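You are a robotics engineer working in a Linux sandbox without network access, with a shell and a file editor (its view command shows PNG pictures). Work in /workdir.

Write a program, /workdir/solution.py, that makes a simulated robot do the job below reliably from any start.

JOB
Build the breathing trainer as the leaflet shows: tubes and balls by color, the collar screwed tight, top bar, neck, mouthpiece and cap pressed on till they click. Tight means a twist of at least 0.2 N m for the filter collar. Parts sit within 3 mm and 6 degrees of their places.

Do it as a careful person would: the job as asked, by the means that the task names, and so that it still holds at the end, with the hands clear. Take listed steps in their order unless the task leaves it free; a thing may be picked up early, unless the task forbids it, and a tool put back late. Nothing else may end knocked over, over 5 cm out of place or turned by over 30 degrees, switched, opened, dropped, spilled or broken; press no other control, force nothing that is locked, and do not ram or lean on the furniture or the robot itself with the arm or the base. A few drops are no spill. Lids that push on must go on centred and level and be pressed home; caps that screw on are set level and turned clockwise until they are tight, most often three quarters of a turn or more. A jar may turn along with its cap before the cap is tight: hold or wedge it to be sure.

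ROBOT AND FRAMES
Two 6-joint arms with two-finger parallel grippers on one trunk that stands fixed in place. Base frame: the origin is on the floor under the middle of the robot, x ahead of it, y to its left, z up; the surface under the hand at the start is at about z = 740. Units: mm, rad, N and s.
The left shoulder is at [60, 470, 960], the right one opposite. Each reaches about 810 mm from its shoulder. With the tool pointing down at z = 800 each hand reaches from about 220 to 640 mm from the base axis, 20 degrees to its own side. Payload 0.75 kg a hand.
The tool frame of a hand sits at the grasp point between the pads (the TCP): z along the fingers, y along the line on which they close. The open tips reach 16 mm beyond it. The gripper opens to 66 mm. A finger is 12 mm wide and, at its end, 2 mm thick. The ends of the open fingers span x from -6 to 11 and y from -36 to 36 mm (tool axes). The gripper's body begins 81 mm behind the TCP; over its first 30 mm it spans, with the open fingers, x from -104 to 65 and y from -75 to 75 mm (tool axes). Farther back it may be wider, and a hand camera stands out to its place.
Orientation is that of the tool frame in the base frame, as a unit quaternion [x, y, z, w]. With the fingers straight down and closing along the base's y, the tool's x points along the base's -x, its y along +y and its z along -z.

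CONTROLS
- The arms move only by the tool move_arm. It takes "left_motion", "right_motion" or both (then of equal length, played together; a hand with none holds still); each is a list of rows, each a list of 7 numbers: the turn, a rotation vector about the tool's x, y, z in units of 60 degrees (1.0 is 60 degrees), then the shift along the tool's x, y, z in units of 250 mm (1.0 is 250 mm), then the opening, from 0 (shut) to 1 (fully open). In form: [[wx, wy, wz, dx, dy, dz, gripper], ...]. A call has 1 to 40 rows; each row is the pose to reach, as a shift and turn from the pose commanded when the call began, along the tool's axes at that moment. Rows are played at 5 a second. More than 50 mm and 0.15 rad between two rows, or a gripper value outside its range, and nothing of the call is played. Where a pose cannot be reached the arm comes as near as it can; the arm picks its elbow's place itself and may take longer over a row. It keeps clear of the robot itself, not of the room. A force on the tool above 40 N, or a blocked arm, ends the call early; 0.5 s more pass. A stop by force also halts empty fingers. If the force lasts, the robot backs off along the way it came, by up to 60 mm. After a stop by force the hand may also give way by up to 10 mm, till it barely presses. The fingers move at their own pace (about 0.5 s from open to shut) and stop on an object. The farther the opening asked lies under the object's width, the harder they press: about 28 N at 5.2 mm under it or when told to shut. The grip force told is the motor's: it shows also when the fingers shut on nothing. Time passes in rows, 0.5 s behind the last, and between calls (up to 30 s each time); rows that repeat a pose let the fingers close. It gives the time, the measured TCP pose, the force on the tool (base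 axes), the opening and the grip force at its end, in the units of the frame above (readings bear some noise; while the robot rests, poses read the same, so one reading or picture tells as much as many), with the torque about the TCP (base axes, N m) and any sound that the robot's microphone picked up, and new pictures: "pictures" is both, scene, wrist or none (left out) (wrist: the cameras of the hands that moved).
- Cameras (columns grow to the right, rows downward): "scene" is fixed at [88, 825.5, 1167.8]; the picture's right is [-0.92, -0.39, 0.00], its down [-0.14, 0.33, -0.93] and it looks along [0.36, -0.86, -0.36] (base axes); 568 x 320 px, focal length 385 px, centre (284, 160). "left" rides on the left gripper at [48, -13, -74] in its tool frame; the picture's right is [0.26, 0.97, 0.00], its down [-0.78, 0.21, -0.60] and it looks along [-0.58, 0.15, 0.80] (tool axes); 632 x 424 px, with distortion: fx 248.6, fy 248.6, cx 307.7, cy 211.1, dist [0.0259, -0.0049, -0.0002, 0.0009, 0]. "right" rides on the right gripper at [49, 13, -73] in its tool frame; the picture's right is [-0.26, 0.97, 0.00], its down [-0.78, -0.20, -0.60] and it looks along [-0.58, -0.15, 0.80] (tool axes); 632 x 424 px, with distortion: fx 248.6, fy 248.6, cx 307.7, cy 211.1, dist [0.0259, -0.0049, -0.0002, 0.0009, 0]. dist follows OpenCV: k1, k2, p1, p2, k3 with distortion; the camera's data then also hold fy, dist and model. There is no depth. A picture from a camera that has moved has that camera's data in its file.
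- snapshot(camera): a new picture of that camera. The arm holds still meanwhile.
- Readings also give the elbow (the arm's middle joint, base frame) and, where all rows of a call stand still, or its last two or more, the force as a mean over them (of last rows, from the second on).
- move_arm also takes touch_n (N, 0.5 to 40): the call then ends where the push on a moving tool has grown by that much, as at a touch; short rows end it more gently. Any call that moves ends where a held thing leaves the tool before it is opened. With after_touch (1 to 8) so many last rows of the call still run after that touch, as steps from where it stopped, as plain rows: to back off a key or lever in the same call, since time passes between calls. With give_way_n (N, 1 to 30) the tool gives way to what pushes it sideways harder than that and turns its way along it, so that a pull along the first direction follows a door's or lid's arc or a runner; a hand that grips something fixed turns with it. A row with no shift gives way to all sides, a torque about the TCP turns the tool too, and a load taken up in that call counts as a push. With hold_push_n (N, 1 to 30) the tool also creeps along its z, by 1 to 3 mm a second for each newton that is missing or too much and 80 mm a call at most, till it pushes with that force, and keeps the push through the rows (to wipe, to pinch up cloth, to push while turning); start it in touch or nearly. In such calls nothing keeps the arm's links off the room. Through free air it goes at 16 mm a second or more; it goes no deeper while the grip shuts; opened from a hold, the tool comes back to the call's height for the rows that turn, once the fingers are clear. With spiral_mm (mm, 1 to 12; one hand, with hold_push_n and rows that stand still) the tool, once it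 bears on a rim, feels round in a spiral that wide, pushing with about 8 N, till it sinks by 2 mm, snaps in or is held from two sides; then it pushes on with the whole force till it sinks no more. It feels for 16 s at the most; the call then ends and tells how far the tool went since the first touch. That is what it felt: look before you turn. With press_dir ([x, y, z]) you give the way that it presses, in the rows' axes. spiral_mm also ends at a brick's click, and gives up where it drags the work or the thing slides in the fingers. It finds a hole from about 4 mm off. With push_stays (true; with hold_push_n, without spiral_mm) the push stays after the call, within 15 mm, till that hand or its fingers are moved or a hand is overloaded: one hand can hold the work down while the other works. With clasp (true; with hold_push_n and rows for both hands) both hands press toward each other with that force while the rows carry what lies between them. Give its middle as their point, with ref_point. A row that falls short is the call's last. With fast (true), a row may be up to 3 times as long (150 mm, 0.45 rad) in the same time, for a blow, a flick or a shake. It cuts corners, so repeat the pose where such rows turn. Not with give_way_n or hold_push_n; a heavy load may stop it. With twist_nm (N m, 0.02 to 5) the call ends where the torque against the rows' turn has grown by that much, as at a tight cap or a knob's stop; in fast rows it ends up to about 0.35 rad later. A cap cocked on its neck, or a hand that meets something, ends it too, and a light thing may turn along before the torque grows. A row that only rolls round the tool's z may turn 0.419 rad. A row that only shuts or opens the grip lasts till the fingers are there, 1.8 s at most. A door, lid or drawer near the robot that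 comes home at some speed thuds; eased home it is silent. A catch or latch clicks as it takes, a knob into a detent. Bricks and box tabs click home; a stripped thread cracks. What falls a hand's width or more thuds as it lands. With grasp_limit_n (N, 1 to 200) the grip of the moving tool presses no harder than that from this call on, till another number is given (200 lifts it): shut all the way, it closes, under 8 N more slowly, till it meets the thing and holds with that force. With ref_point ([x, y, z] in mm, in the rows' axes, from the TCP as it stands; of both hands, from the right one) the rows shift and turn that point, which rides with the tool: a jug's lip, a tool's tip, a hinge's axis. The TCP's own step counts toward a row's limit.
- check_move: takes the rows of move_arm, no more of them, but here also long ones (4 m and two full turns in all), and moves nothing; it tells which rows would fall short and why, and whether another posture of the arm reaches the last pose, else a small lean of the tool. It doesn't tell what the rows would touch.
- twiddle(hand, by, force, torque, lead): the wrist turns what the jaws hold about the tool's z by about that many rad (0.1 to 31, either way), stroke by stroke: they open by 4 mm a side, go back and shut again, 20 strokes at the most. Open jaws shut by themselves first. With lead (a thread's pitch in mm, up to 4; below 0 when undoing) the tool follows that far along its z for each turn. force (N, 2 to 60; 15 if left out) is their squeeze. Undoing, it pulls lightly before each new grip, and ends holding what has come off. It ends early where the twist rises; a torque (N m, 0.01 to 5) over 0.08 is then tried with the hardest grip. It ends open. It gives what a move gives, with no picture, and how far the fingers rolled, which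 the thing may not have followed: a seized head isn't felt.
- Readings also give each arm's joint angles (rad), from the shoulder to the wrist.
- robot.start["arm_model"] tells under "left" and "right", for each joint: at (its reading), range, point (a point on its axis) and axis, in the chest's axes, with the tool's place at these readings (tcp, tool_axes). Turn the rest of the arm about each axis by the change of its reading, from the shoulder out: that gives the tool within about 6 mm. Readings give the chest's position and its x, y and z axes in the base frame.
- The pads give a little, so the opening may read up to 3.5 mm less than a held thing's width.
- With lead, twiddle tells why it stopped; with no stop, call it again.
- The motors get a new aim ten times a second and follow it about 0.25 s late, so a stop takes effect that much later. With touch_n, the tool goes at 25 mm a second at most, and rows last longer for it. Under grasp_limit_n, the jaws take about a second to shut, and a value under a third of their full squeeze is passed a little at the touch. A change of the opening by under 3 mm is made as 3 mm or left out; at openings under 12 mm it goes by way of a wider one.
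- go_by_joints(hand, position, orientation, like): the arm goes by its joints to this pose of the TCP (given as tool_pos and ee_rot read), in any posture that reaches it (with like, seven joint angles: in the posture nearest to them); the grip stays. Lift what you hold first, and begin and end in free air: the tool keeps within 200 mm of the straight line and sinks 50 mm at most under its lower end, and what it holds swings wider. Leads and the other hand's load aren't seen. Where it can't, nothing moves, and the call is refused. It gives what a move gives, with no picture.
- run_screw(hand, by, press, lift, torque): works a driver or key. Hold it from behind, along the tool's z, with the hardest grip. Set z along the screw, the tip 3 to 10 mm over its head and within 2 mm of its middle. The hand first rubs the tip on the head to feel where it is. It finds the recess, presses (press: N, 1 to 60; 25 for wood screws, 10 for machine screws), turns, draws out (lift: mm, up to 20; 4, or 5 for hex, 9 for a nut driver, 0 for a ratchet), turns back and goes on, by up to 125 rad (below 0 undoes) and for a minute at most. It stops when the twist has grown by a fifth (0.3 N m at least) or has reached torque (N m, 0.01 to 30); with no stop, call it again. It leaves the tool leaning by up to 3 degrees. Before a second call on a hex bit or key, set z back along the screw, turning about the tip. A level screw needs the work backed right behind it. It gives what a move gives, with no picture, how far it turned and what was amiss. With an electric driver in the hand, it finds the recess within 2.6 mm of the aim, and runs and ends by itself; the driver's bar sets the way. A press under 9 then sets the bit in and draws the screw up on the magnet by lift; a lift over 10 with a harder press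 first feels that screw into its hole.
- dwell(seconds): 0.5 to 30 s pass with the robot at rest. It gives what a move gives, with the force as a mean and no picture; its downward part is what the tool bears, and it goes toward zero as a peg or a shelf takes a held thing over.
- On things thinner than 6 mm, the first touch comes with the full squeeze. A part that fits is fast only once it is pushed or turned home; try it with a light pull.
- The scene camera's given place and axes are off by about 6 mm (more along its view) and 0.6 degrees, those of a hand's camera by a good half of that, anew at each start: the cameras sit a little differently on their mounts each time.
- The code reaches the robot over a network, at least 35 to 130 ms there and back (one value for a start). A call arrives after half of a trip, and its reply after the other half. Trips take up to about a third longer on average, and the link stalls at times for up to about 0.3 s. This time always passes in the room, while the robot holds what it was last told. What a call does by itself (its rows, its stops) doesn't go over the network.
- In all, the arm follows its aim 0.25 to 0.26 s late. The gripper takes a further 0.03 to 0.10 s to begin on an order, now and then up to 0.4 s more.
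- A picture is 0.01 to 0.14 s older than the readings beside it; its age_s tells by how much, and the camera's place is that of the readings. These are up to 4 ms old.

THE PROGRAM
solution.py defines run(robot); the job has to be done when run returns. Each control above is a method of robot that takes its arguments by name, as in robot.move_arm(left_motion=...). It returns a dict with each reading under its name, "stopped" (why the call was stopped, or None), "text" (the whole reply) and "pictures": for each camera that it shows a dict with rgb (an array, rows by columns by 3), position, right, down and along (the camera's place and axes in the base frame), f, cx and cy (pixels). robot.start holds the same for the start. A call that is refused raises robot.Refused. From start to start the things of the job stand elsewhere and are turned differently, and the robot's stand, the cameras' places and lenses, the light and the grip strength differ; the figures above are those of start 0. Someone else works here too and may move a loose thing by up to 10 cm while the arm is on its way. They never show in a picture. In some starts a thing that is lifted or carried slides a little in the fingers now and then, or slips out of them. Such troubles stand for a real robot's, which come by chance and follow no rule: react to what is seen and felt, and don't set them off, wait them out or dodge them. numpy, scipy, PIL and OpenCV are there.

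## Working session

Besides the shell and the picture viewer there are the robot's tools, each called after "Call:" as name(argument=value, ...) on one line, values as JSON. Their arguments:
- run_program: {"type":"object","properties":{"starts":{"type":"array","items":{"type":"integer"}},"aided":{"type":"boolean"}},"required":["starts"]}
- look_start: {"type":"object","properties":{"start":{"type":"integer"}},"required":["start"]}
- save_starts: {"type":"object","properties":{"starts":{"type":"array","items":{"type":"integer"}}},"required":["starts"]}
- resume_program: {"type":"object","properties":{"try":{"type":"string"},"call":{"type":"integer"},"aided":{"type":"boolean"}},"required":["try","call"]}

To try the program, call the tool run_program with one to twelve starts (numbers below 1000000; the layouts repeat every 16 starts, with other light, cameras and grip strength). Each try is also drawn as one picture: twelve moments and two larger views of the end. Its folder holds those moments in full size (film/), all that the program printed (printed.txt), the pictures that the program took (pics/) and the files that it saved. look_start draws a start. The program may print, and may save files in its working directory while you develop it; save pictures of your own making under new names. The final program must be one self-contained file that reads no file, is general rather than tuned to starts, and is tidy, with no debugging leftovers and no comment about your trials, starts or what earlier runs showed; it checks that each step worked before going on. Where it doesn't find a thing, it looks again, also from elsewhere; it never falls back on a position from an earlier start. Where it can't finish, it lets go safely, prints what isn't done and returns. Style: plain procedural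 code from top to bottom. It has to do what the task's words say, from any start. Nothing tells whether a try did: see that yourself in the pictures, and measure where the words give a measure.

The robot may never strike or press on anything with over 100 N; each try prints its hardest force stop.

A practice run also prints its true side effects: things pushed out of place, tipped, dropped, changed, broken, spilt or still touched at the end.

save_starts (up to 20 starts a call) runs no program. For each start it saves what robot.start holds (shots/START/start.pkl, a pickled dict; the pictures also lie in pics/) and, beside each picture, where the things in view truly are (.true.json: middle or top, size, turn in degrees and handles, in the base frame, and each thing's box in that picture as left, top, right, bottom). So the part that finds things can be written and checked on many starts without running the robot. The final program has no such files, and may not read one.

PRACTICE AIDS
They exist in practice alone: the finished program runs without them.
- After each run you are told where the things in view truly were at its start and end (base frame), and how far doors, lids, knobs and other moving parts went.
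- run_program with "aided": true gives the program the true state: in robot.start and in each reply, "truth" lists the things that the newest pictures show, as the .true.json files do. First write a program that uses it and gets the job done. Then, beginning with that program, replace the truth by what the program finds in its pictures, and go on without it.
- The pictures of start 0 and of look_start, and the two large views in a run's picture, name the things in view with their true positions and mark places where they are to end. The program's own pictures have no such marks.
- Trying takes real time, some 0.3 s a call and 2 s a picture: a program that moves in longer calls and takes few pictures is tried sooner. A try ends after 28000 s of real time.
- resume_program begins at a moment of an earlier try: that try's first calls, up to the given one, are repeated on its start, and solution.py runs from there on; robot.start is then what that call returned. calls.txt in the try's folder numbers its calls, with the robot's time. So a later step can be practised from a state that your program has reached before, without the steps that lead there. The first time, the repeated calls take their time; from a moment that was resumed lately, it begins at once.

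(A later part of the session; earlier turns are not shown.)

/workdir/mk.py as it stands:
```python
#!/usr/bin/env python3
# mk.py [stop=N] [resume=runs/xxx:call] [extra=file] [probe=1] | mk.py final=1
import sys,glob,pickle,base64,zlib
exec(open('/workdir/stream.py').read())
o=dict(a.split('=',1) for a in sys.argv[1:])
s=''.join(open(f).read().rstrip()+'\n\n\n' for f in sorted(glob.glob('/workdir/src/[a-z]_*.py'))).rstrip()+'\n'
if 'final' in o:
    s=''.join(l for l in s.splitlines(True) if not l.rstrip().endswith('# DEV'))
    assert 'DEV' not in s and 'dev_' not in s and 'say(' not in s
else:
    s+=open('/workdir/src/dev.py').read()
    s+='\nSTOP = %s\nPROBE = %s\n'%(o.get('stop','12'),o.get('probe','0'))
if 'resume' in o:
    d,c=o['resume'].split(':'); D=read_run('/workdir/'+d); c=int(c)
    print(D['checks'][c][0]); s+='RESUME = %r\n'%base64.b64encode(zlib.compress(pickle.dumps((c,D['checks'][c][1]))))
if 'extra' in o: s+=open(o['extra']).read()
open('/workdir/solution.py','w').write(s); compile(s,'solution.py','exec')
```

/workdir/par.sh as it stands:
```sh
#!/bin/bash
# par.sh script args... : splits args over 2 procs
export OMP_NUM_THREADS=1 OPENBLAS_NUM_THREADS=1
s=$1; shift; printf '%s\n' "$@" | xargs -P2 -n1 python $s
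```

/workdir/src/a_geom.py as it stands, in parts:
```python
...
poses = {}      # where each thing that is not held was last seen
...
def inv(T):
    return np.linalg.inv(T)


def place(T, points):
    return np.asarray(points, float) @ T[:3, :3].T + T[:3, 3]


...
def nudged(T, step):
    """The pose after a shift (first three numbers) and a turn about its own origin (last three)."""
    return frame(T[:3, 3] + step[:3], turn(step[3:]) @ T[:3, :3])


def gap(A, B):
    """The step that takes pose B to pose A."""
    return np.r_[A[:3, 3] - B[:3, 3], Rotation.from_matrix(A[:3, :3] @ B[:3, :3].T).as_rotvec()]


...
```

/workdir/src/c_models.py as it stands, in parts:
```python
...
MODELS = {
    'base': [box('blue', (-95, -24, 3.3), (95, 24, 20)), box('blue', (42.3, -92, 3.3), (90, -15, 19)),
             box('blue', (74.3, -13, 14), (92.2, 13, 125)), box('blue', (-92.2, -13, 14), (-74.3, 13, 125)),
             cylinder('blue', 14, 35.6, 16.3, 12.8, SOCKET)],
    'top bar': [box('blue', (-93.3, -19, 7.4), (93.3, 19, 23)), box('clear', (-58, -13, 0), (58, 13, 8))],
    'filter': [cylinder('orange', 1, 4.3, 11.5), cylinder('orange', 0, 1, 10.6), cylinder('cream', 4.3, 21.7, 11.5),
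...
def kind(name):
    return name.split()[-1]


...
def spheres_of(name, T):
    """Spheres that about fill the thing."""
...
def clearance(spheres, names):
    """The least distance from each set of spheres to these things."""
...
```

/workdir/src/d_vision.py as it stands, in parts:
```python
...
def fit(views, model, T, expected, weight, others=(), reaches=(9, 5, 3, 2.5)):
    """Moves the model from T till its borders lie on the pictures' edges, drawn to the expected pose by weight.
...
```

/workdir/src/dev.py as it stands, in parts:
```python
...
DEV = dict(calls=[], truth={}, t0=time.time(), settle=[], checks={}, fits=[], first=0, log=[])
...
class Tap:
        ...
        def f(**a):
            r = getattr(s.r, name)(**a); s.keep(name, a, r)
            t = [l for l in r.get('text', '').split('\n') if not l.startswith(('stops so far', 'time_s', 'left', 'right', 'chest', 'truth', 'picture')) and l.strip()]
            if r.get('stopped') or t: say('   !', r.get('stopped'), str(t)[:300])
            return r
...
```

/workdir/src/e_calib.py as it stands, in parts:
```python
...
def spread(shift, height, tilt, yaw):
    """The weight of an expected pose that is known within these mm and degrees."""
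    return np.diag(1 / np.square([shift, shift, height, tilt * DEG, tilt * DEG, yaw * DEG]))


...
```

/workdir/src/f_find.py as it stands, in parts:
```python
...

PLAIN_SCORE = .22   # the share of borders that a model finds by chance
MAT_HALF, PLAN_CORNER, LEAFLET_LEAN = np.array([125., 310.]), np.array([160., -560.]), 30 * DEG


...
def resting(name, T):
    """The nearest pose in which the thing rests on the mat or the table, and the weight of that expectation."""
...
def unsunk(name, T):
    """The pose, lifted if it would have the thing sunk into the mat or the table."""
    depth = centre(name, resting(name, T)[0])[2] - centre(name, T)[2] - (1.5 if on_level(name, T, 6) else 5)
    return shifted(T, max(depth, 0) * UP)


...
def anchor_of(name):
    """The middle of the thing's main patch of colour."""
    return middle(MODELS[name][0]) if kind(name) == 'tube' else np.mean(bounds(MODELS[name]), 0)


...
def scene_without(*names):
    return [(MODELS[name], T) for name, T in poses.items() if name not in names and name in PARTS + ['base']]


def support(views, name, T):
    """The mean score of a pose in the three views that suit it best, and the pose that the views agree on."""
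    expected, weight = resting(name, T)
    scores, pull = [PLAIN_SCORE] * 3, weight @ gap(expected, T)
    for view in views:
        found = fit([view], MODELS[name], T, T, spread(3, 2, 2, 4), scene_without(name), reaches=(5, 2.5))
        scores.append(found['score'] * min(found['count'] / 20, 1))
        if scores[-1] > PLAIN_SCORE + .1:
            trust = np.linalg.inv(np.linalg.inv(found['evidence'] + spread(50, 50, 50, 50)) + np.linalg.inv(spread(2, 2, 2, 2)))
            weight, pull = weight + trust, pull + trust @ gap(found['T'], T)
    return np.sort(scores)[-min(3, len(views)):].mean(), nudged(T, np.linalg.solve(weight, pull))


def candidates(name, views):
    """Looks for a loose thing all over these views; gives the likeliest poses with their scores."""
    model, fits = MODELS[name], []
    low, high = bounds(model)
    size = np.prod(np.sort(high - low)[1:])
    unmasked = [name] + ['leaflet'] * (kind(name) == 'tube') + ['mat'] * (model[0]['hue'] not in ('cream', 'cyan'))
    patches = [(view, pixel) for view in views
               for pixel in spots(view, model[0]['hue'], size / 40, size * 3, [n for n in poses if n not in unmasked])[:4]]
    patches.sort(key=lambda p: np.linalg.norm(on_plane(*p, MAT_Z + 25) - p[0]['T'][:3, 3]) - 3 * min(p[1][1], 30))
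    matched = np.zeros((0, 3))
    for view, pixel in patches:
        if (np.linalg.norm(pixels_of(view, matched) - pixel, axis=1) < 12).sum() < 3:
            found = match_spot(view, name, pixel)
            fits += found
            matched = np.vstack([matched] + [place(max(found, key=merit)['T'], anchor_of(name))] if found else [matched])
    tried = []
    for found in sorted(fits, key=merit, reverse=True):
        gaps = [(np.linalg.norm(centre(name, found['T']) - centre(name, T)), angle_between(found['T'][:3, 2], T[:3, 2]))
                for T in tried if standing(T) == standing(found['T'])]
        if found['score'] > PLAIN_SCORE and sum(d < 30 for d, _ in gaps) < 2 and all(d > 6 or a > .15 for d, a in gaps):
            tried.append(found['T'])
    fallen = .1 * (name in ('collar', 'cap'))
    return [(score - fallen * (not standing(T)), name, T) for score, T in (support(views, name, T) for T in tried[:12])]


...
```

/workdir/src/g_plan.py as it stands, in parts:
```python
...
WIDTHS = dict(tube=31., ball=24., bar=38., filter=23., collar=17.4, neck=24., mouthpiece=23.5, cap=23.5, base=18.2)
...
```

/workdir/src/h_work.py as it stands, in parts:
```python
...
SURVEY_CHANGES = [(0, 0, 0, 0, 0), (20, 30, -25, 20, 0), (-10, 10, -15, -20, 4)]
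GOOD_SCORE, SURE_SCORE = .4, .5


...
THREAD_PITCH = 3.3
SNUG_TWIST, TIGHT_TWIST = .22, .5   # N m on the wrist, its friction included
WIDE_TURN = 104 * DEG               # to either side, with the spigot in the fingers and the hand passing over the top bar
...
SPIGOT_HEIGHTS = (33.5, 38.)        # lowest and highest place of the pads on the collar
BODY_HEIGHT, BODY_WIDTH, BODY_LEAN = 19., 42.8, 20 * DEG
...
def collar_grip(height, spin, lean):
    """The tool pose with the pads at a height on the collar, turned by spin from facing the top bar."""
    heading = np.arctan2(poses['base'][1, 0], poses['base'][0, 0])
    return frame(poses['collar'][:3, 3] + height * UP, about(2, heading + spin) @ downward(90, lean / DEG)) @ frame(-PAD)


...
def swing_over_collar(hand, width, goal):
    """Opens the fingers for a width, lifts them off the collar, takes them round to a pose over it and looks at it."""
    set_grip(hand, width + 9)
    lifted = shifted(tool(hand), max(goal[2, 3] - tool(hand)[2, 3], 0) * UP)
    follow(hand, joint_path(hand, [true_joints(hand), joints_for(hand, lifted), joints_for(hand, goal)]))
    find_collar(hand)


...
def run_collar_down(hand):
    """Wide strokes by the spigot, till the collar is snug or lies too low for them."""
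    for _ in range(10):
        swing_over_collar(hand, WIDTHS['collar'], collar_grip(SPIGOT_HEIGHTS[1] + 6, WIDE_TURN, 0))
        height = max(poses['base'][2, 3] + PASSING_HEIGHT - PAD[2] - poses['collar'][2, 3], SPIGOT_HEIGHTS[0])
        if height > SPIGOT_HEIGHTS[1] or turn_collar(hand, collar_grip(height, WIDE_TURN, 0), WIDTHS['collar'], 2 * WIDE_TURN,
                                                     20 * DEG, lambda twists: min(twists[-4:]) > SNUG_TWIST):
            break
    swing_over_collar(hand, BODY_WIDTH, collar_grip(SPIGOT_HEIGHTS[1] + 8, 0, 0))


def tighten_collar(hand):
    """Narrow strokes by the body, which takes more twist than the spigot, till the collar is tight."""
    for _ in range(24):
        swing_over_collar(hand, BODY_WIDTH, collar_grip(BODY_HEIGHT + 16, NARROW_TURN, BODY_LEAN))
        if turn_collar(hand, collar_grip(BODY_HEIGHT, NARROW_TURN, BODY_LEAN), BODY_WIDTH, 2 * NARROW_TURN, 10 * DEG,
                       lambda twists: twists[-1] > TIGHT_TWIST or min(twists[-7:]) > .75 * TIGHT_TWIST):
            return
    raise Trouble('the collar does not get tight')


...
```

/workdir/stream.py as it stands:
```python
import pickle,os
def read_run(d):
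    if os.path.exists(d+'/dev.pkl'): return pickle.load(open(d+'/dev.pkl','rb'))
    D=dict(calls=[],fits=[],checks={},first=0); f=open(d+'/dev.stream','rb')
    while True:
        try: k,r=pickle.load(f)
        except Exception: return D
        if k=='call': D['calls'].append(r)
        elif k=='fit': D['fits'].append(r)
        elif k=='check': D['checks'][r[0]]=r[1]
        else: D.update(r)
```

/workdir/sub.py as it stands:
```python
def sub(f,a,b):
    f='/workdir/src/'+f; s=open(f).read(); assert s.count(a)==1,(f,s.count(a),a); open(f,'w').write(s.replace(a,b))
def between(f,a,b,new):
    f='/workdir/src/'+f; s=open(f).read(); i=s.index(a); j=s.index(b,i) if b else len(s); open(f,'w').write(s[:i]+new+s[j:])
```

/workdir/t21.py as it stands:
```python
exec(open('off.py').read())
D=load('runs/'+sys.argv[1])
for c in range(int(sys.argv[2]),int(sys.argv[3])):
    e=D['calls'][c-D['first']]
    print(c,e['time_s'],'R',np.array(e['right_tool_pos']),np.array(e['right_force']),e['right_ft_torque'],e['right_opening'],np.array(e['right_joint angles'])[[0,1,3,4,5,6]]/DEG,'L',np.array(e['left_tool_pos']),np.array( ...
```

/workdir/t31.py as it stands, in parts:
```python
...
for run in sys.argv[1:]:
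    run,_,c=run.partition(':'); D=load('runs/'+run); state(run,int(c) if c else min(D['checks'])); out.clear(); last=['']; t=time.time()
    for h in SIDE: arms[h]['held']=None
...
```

```bash
cd /workdir && export OMP_NUM_THREADS=1 OPENBLAS_NUM_THREADS=1 && python - <<'EOF'
from sub import *
between('f_find.py','def support(','def candidates(','''def support(views, name, T):
    """The mean score of a pose in the views that show it, with more weight on the better ones, and the pose they agree on."""
    expected, weight = resting(name, T)
    scores, pull = [], weight @ gap(expected, T)
    for view in views:
        found = fit([view], MODELS[name], T, T, spread(3, 2, 2, 4), scene_without(name), reaches=(5, 2.5))
        if found['count']:
            scores.append(max(found['score'] * min(found['count'] / (12 if kind(name) == 'ball' else 20), 1), PLAIN_SCORE))
        if found['count'] and scores[-1] > PLAIN_SCORE + .1:
            doubt = np.linalg.inv(found['evidence'] + spread(50, 50, 50, 50)) + np.linalg.inv(spread(2, 2, 2, 2))
            weight, pull = weight + np.linalg.inv(doubt), pull + np.linalg.solve(doubt, gap(found['T'], T))
    scores = sorted(scores, reverse=True) + [PLAIN_SCORE] * (min(3, len(views)) - len(scores))
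    return np.average(scores, weights=.75 ** np.arange(len(scores))), nudged(T, np.linalg.solve(weight, pull))


''')
sub('f_find.py',"""            matched = np.vstack([matched] + [place(max(found, key=merit)['T'], anchor_of(name))] if found else [matched])
""","""            good = [place(f['T'], anchor_of(name)) for f in sorted(found, key=merit)[-1:] if f['score'] > SURE_SCORE]
            matched = np.vstack([matched] + good)
""")
sub('f_find.py',"PLAIN_SCORE = .22   # the share of borders that a model finds by chance\n","PLAIN_SCORE = .22   # the share of borders that a model finds by chance\nGOOD_SCORE, SURE_SCORE = .4, .5\n")
sub('h_work.py',"GOOD_SCORE, SURE_SCORE = .4, .5\n","")
EOF
time ./par.sh t33.py 020_start54 020_start39 020_start40 020_start43 020_start44 020_start46 020_start47 020_start49 020_start51 020_start53 2>&1 | grep -v "^   \[" | cut -c1-260| sed 's/gains.*//'
```

```text
020_start39 73 s 
   redtube 76, yellowtube 69, greentube 74, redball 89, yellowball 75, greenball 86, topbar 82, filter 68, collar 82, neck 59, mouthpiece 84, cap 84
020_start54 83 s 
   redtube 72, yellowtube 73, greentube 66, redball 90, yellowball 80, greenball 86, topbar 91, filter 71, collar 80, neck 72, mouthpiece 84, cap 71
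020_start40 74 s 
   redtube 77, yellowtube 74, greentube 69, redball 90, yellowball 78, greenball 79, topbar 88, filter 72, collar 75, neck 70, mouthpiece 79, cap 83
020_start43 76 s 
   redtube 75, yellowtube 83, greentube 75, redball 89, yellowball 91, greenball 82, topbar 77, filter 79, collar 78, neck 63, mouthpiece 75, cap 83
020_start44 68 s 
   redtube 76, yellowtube 78, greentube 68, redball 91, yellowball 75, greenball 81, topbar 84, filter 80, collar 82, neck 47, mouthpiece 79, cap 87
020_start46 59 s 
   redtube 75, yellowtube 72, greentube 65, redball 86, yellowball 77, greenball 74, topbar 74, filter 64, collar 68, neck 77, mouthpiece 75, cap 84
020_start49 61 s 
   redtube 74, yellowtube 82, greentube 70, redball 92, yellowball 72, greenball 79, topbar 81, filter 85, collar 81, neck 63, mouthpiece 70, cap 85
020_start47 65 s 
   redtube 81, yellowtube 79, greentube 81, redball 89, yellowball 89, greenball 86, topbar 84, filter 66, collar 71, neck 74, mouthpiece 80, cap 84
020_start51 64 s 
   redtube 78, yellowtube 78, greentube 71, redball 86, yellowball 81, greenball 70, topbar 77, filter 77, collar 76, neck 60, mouthpiece 80, cap 79
020_start53 76 s 
   redtube 71, yellowtube 71, greentube 64, redball 86, yellowball 79, greenball 80, topbar 77, filter 68, collar 59, neck 45, mouthpiece 74, cap 80
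real	6m1.925s
user	11m43.415s
sys	0m2.558s
```

```bash
cd /workdir && export OMP_NUM_THREADS=1 OPENBLAS_NUM_THREADS=1 && python - <<'EOF'
from sub import *
between('f_find.py','def search(',None,'''def share_out(found, names):
    """Gives each thing the first of its poses that no other thing has taken; gives their scores."""
    scores = {}
    for name in names:
        poses.pop(name, None)
    for score, name, T in found:
        if name not in poses and clearance(spheres_of(name, T), list(poses)) > -7:
            poses[name], scores[name] = unsunk(name, T), score
    DEV.setdefault('score', {}).update(scores)  # DEV
    return np.array(list(scores.values()))


def search(names, views):
    """Finds loose things in these views, and gives the best score. Where two fit one patch, the whole must fit best."""
    share_out([], names)
    found = sorted((c for name in names for c in candidates(name, views) if c[0] > PLAIN_SCORE + .12), key=lambda c: -c[0])
    orders = [found] + [sorted(found, key=lambda c: c[1] != first) for first in names]
    return share_out(max(orders, key=lambda order: (share_out(order, names) ** 2).sum()), names).max(initial=0)
''')
EOF
(python t33.py 020_start43 > /tmp/a.out 2>&1 &); cat >> t31.py <<'EOF'
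EOF
sed -i "s/state(run,int(c) if c else min(D\['checks'\]));/(state(run,int(c) if c else min(D['checks'])) if D['checks'] else 0);/" t31.py; python t31.py 020_start54 2>&1 | tail; cat /tmp/a.out
```

```text
020_start54 131 s; left [] base [406. -20.] -59 moves 22 
    base:r28.0 yellow tube:l1.2 green tube:l4.9 r2.1 [lack 5.5] red tube:l12.3 l5.9 l0.5 [lack 1.2] red ball:l3.3 yellow ball:l5.5 l3.0 green ball:l7.2 r5.3 top bar:l1.5 filter:r2.4 collar:r1.3 neck:r4.8 r0.0 mouthpiece:r7.8 r5.4 r0.6 cap:r3.9 r0.7
020_start43 82 s gains [array([105.,  98.,  99.]), array([103.,  99.,  98.])] leaflet 0.60 [614. -28.] [704.0, -26.0, 873.0] mat [374. -20.] [370.0, -20.0, 745.0] 
   [74, 76, 76, 61, 66, 66, 66, 63, 65, 63, 64, 64, 69, 57, 71, 62, 68, 72, 74, 72] 
   redtube 75, yellowtube 83, greentube 75, redball 89, yellowball 91, greenball 82, topbar 77, filter 79, collar 78, neck 63, mouthpiece 75, cap 83
```

```bash
cd /workdir && grep -h "CHECK" runs/020_start40/log.txt runs/020_start43/log.txt | cut -c1-80 | grep -i "collar\|neck"
```

```text
[295] CHECK ['collar'] 8 real 1411 cpu 140 MB 341 sim 644.3
[318] CHECK ['collar'] 8 real 1483 cpu 143 MB 341 sim 684.0
[520] CHECK ['neck'] 9 real 2446 cpu 147 MB 341 sim 970.0
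[535] CHECK ['neck'] 9 real 2518 cpu 157 MB 341 sim 1010.0
[294] CHECK ['collar'] 8 real 1505 cpu 164 MB 341 sim 672.4
[310] CHECK ['collar'] 8 real 1562 cpu 167 MB 341 sim 702.1
[657] CHECK ['neck'] 9 real 3071 cpu 174 MB 341 sim 1152.5
```

```bash
cd /workdir && ./mk.py stop=9 probe=0.8 resume=runs/020_start40:318
```

```text
['collar'] 8
```

Call:
resume_program(try="020_start40", call=318, aided=true)

```text
start 40: the program ran to its end; ended at 928 s after 160 calls; force stops 0; side effects: none; picture: runs/021_start40/film.png
truly, at the start (base frame, mm): trainer base middle [388.0, 22.0, 808.0], turned 24.0 degrees; red banded tube middle [506.0, 238.0, 798.0], turned -90.0 degrees; red float ball middle [426.0, 183.0, 760.0], turned -90.0 degrees; yellow banded tube middle [547.0, 179.0, 798.0], turned -84.0 degrees; yellow float ball middle [515.0, 412.0, 752.0], turned 84.0 degrees; green banded tube middle [471.0, 291.0, 798.0], turned -107.0 degrees; green float ball middle [426.0, 238.0, 760.0], turned -90.0 degrees; pleated filter middle [327.0, -253.0, 759.0], turned 54.0 degrees; top bar middle [351.0, 232.0, 757.0], turned -90.0 degrees; filter collar middle [507.0, -115.0, 765.0], turned 71.0 degrees; ribbed neck middle [394.0, -278.0, 758.0], turned -3.0 degrees; mouthpiece middle [376.0, -144.0, 758.0], turned 147.0 degrees; dust cap middle [319.0, -200.0, 755.0], turned 25.0 degrees; trainer board middle [432.0, 28.0, 745.0], turned -90.0 degrees; trainer leaflet middle [739.0, 28.0, 873.0], turned -95.0 degrees
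truly, at the end (base frame, mm): trainer base middle [352.0, 11.0, 808.0], turned -50.0 degrees; red banded tube middle [349.0, 67.0, 818.0], turned -108.0 degrees; red float ball middle [350.0, 68.0, 778.0], turned -94.0 degrees; yellow banded tube middle [379.0, 34.0, 818.0], turned -75.0 degrees; yellow float ball middle [379.0, 35.0, 778.0], turned -86.0 degrees; green banded tube middle [407.0, -1.0, 818.0], turned -136.0 degrees; green float ball middle [406.0, 0.0, 778.0], turned -125.0 degrees; top bar middle [378.0, 33.0, 876.0], turned -50.0 degrees; filter collar middle [369.0, -61.0, 789.0], turned -112.0 degrees; mouthpiece middle [375.0, -143.0, 758.0], turned 147.0 degrees; dust cap middle [318.0, -198.0, 755.0], turned 25.0 degrees
Not in place: neck, mouthpiece, cap
```

```bash
cd /workdir; cut -c1-200 runs/021_start40/log.txt | grep -v "fit collar" | awk '/turn/{ $0=gensub(/\[[^]]*\] \[[^]]*\]/,"",1)} {print}' | cut -c1-330 | head -150
```

```text
[320]   fit assembly base score 0.46 304 err [ 2.1  1.3 -0.7] tilt 0 0
[320]   steady [inf inf inf inf inf 5.8 4.8 4.6 inf inf inf inf inf inf inf inf inf inf inf inf inf inf inf inf 6.7 6.4 inf inf inf inf inf inf inf inf inf inf] [-38.8 -34.1 -23.   -6.3   5.   14.2  2
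  24.9  14.    0.3 -13.  -24.  -28.4 -38.6 -35.2]
[327]   truth [[374.0, -63.0, 798.0], 87.0, [779.0, 818.0]] -48.0
[330]    turn 20  -0.2 16.3 twist 0.03 z 78.42
[331]    turn 40  -0.06 16.3 twist 0.06 z 77.93
[332]    turn 59  -0.17 16.3 twist 0.05 z 78.7
[333]    turn 80  -0.19 16.3 twist 0.1 z 77.94
[334]    turn 100  -0.16 16.3 twist 0.14 z 77.45
[335]    turn 119  -0.1 16.3 twist 0.13 z 77.44
[336]    turn 140  0.16 16.3 twist 0.14 z 76.89
[337]    turn 160  0.27 16.3 twist 0.08 z 76.06
[338]    turn 180  0.25 16.3 twist 0.09 z 75.67
[339]    turn 200  0.17 16.3 twist 0.11 z 76.34
[340]    turn 208  0.11 16.3 twist 0.11 z 75.79
[345]   truth [[374.0, -61.0, 796.0], -120.0, [776.0, 815.0]] -48.0
[348]    turn 20  -0.16 16.6 twist 0.07 z 74.84
[349]    turn 40  -0.16 16.6 twist 0.08 z 73.59
[350]    turn 59  -0.1 16.6 twist 0.07 z 74.44
[351]    turn 80  -0.08 16.6 twist 0.07 z 74.5
[352]    turn 100  -0.05 16.6 twist 0.06 z 74.01
[353]    turn 119  -0.01 16.6 twist 0.08 z 72.96
[354]    turn 140  0.07 16.6 twist 0.08 z 73.27
[355]    turn 160  0.21 16.6 twist 0.08 z 72.91
[356]    turn 180  0.27 16.6 twist 0.15 z 73.13
[357]    turn 200  0.16 16.6 twist 0.08 z 73.04
[358]    turn 208  0.1 16.6 twist 0.12 z 73.26
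[363]   truth [[374.0, -60.0, 794.0], 34.0, [774.0, 813.0]] -48.0
[367]    turn 20  -0.22 16.6 twist 0.04 z 73.2
[368]    turn 40  -0.23 16.6 twist 0.13 z 73.07
[369]    turn 59  -0.14 16.6 twist 0.09 z 73.32
[370]    turn 80  -0.12 16.6 twist 0.1 z 72.77
[371]    turn 100  -0.13 16.6 twist 0.12 z 72.77
[372]    turn 119  -0.04 16.6 twist 0.09 z 72.77
[373]    turn 140  -0.07 16.6 twist 0.14 z 72.44
[374]    turn 160  -0.04 16.6 twist 0.11 z 72.03
[375]    turn 180  0.02 16.6 twist 0.13 z 71.89
[376]    turn 200  -0.04 16.6 twist 0.14 z 71.83
[377]    turn 208  0.02 16.6 twist 0.12 z 71.48
[382]   truth [[373.0, -60.0, 792.0], -173.0, [773.0, 811.0]] -48.0
[388]    turn 20  -0.37 16.3 twist 0.17 z 74.24
[389]    turn 40  -0.33 16.3 twist 0.14 z 74.08
[390]    turn 59  -0.32 16.3 twist 0.08 z 74.08
[391]    turn 80  -0.26 16.3 twist 0.14 z 73.59
[392]    turn 100  -0.17 16.3 twist 0.12 z 73.62
[393]    turn 119  -0.17 16.3 twist 0.14 z 73.62
[394]    turn 140  0.01 16.3 twist 0.05 z 73.12
[395]    turn 160  0.15 16.3 twist 0.09 z 73.62
[396]    turn 180  0.26 16.3 twist 0.13 z 72.71
[397]    turn 200  0.24 16.3 twist 0.13 z 72.38
[398]    turn 208  0.17 16.3 twist 0.13 z 72.57
[402]   truth [[373.0, -60.0, 790.0], -20.0, [771.0, 809.0]] -48.0
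[405]   truth [[379.0, -58.0, 791.0], -18.0, [772.0, 811.0]] -47.0
[408]   truth [[378.0, -58.0, 791.0], -18.0, [772.0, 811.0]] -47.0
[415]    turn 10  0.42 41.9 twist 0.14 z 57.27
[416]    turn 20  0.4 41.9 twist 0.34 z 56.57
[417]    turn 23  0.25 41.9 twist 0.18 z 56.05
[418]    turn 33  -0.17 41.9 twist 0.25 z 56.02
[419]    turn 36  -0.14 41.9 twist 0.13 z 56.38
[420]    turn 46  -0.18 41.9 twist 0.08 z 56.31
[421]    turn 56  -0.23 41.9 twist 0.11 z 56.08
[422]    turn 59  -0.22 41.9 twist 0.1 z 56.25
[426]   truth [[374.0, -60.0, 790.0], -78.0, [770.0, 809.0]] -48.0
[430]    turn 10  0.02 41.0 twist 0.01 z 53.75
[431]    turn 20  -0.04 41.0 twist 0.12 z 53.54
[432]    turn 29  -0.05 41.0 twist 0.49 z 54.25
[433]    turn 32  -0.32 41.0 twist 0.6 z 54.4
[449]   PROBE undo [(-0.25, -0.28), (-0.37, -0.29), (-0.25, -0.2), (-0.24, -0.19), (-0.02, -0.07), (-0.11, -0.05), (-0.04, 0.0), (-0.15, -0.01), (-0.04, 0.01), (-0.01, -0.04), (-0.06, -0.02), (-0.07, 
[452]   truth [[372.0, -60.0, 790.0], -83.0, [770.0, 809.0]] -48.0
[455]    turn 5  -0.05 41.6 twist 0.05 z 53.81
[456]    turn 10  -0.06 41.6 twist 0.14 z 54.06
[457]    turn 14  -0.07 41.6 twist 0.18 z 53.29
[458]    turn 20  -0.04 41.6 twist 0.35 z 52.71
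[459]    turn 23  -0.02 41.6 twist 0.3 z 52.93
[460]    turn 26  -0.11 41.3 twist 0.45 z 53.57
[461]    turn 29  -0.08 41.3 twist 0.44 z 53.43
[462]    turn 32  -0.29 41.3 twist 0.53 z 52.97
[463]    turn 35  -0.34 41.3 twist 0.65 z 53.36
[464]    turn 37  -0.37 41.0 twist 0.46 z 52.55
[465]    turn 40  -0.34 40.6 twist 0.69 z 52.63
[466]    turn 43  -0.47 40.6 twist 0.93 z 52.94
[467]   collar ends [-8.4  1.1  0.3]
[475]   fit assembly base score 0.6 464 err [ 0.6  1.  -0.6] tilt 0 0
[475]   truth [[369.0, -61.0, 789.0], -112.0, [770.0, 809.0]] -50.0
[475] CHECK [] 9 real 1740 cpu 5 MB 115 sim 920.6
```

```bash
cd /workdir && export OMP_NUM_THREADS=1 && python t21.py 021_start40 399 416 2>&1 | cut -c1-220; grep "PROBE\|fit collar" runs/021_start40/log.txt
```

```text
399 816.2 R [375.6 -68.7 817.2] [-2.2 -1.8 -0.6] [0.18, -0.25, 0.01] 16.3 [ 50.8  41.8  73.2   2.9  66.6 115.7] L [325.7  88.  888.9] [-1.   2.   7.4] 36.8
400 817.9 R [374.9 -68.9 817.3] [ 1.   0.9 -0.2] [-0.07, 0.16, -0.03] 26.2 [ 50.8  41.8  73.2   3.   66.8 115.4] L [325.6  88.  888.9] [ 0.7 -0.1  6.3] 36.8
401 826.1 R [372.  -64.8 822.2] [ 3.   3.2 -0.9] [-0.03, 0.09, 0.0] 26.2 [ 51.4  41.5  72.8   2.7  67.3 -90.8] L [325.6  88.  888.9] [-0.1  0.   6.7] 36.8
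402 827.0 R [372.  -64.9 822.2] [ 3.2  4.1 -1. ] [-0.02, 0.09, -0.03] 26.2 [ 51.4  41.5  72.8   2.7  67.3 -90.8] L [325.6  88.  888.9] [ 0.1 -0.5  7.7] 36.8
403 828.7 R [371.9 -65.9 822.3] [ 1.7  0.4 -0.3] [-0.05, 0.06, -0.09] 50.9 [ 51.3  41.5  72.8   2.8  67.5 -90.8] L [327.8  89.3 888.9] [0.2 1.3 7.7] 36.8
404 833.6 R [375.7 -63.8 827.9] [-3.2 -3.5 -0.2] [0.05, -0.13, 0.02] 51.5 [51.1 41.6 71.5  3.  68.5 12.3] L [328.   89.4 888.9] [0.1 0.5 7.9] 36.8
405 834.4 R [375.8 -63.7 828. ] [-3.9 -4.1  0.3] [0.01, -0.09, 0.04] 51.5 [51.1 41.6 71.5  3.  68.5 12.3] L [327.9  89.4 888.9] [ 0.  -0.2  7. ] 36.8
406 836.0 R [375.9 -63.5 828.1] [-3.3 -3.8 -0.5] [0.03, -0.09, 0.01] 51.5 [51.1 41.6 71.4  3.  68.5 12.3] L [327.9  89.3 888.9] [-0.5  0.8  6.2] 36.8
407 838.7 R [381.1 -62.9 816.9] [ 3.3  2.6 -1.1] [-0.05, 0.06, 0.0] 51.5 [ 48.1  33.2  92.2  15.4  38.3 -29.4] L [327.8  89.3 888.9] [-0.1  0.3  6.7] 36.8
408 839.6 R [381.  -62.9 816.9] [ 2.9  2.5 -2.1] [-0.05, 0.1, -0.01] 51.5 [ 48.1  33.2  92.2  15.4  38.3 -29.4] L [327.8  89.3 888.9] [0.1 0.4 7.5] 36.8
409 841.2 R [379.4 -64.7 801.8] [-3.1 -2.1 -0.8] [0.01, -0.07, -0.03] 51.5 [ 48.1  34.5  93.2  16.5  36.1 -30.8] L [327.8  89.3 888.9] [0.5 0.  7.4] 36.8
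410 842.7 R [380.2 -64.8 799.5] [-3.2 -2.4 -0.3] [0.06, -0.14, -0.02] 51.5 [ 48.1  34.9  93.   16.1  36.1 -30.1] L [327.8  89.3 888.9] [0.5 0.4 7.6] 36.8
411 843.9 R [382.9 -62.8 802. ] [ 0.3  0.3 -0.5] [0.02, -0.05, -0.03] 51.5 [ 47.9  34.9  92.6  16.4  35.8 -30.6] L [327.7  89.3 888.8] [-0.6  0.4  6.6] 36.8
412 845.1 R [382.9 -63.1 801.9] [0.7 1.3 0.2] [-0.13, 0.07, 0.05] 51.5 [ 47.9  34.9  92.6  16.2  35.9 -30.7] L [327.7  89.2 888.8] [0.1 1.1 7.6] 36.8
413 846.4 R [381.8 -63.4 801.6] [ 0.4  1.9 -0.4] [0.0, -0.06, -0.01] 51.5 [ 47.9  34.9  92.6  16.7  36.3 -31.2] L [327.7  89.2 888.8] [-0.4  1.1  7.3] 36.8
414 848.0 R [381.9 -63.7 801.5] [-1.7  0.1 -0.2] [0.23, -0.14, -0.11] 41.9 [ 47.9  34.8  92.7  16.5  36.1 -30.8] L [327.6  89.1 888.8] [0.2 1.2 7.7] 36.8
415 849.2 R [382.1 -64.3 800.5] [3.1 3.4 4.9] [-0.14, 0.17, 0.03] 41.9 [ 49.3  34.5  93.3  10.3  34.6 -15.7] L [327.5  89.1 888.7] [ 0.8 -2.   5.1] 36.8
[327]   fit collar collar score 0.91 85 err [1.4 1.3 1.1] tilt 0 0
[345]   fit collar collar score 0.91 86 err [1.5 1.  0.2] tilt 0 0
[363]   fit collar collar score 0.91 87 err [0.7 1.2 0.4] tilt 0 0
[382]   fit collar collar score 0.91 85 err [ 1.1  1.2 -0.1] tilt 0 0
[402]   fit collar collar score 0.91 81 err [1.1 0.8 0.9] tilt 0 0
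[405]   fit collar collar score 0.9 94 err [0.5 0.7 0.9] tilt 0 1
[408]   fit collar collar score 0.73 124 err [0.6 0.8 1.1] tilt 0 1
[426]   fit collar collar score 0.74 137 err [0.6 1.5 0.3] tilt 0 0
[449]   PROBE undo [(-0.25, -0.28), (-0.37, -0.29), (-0.25, -0.2), (-0.24, -0.19), (-0.02, -0.07), (-0.11, -0.05), (-0.04, 0.0), (-0.15, -0.01), (-0.04, 0.01), (-0.01, -0.04), (-0.06, -0.02), (-0.07, 0.0), (-0.11, -0.02), (-0.16, -0.03), (-0.11, -0.02)]
[452]   fit collar collar score 0.75 137 err [ 0.9  0.  -0.6] tilt 0 0
```

View /workdir/runs/021_start40/film.png

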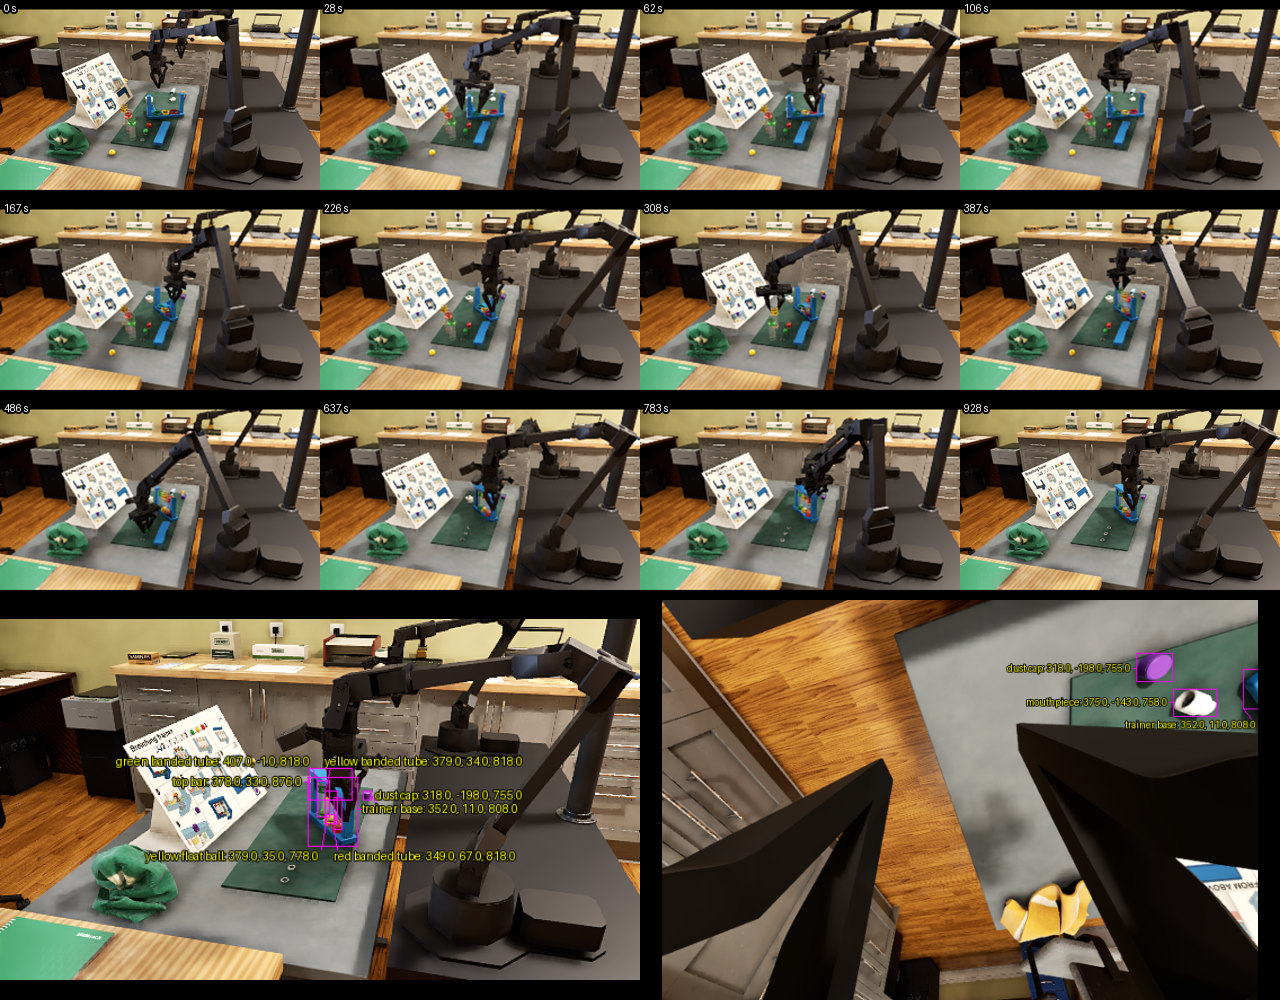

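```bash
cd /workdir && python - <<'EOF'
from sub import *
sub('h_work.py',"    swing_over_collar(hand, BODY_WIDTH, collar_grip(SPIGOT_HEIGHTS[1] + 8, 0, 0))","    swing_over_collar(hand, WIDTHS['collar'], collar_grip(SPIGOT_HEIGHTS[1] + 8, 0, 0))")
sub('h_work.py',"SNUG_TWIST, TIGHT_TWIST = .22, .5 ","SNUG_TWIST, TIGHT_TWIST = .22, .68")
sub('h_work.py',"min(twists[-7:]) > .75 * TIGHT_TWIST","min(twists[-7:]) > 2 * SNUG_TWIST")
EOF
./mk.py; rm -rf old/src_0022; cp -r src old/src_0022
```

```text
(no output)
```

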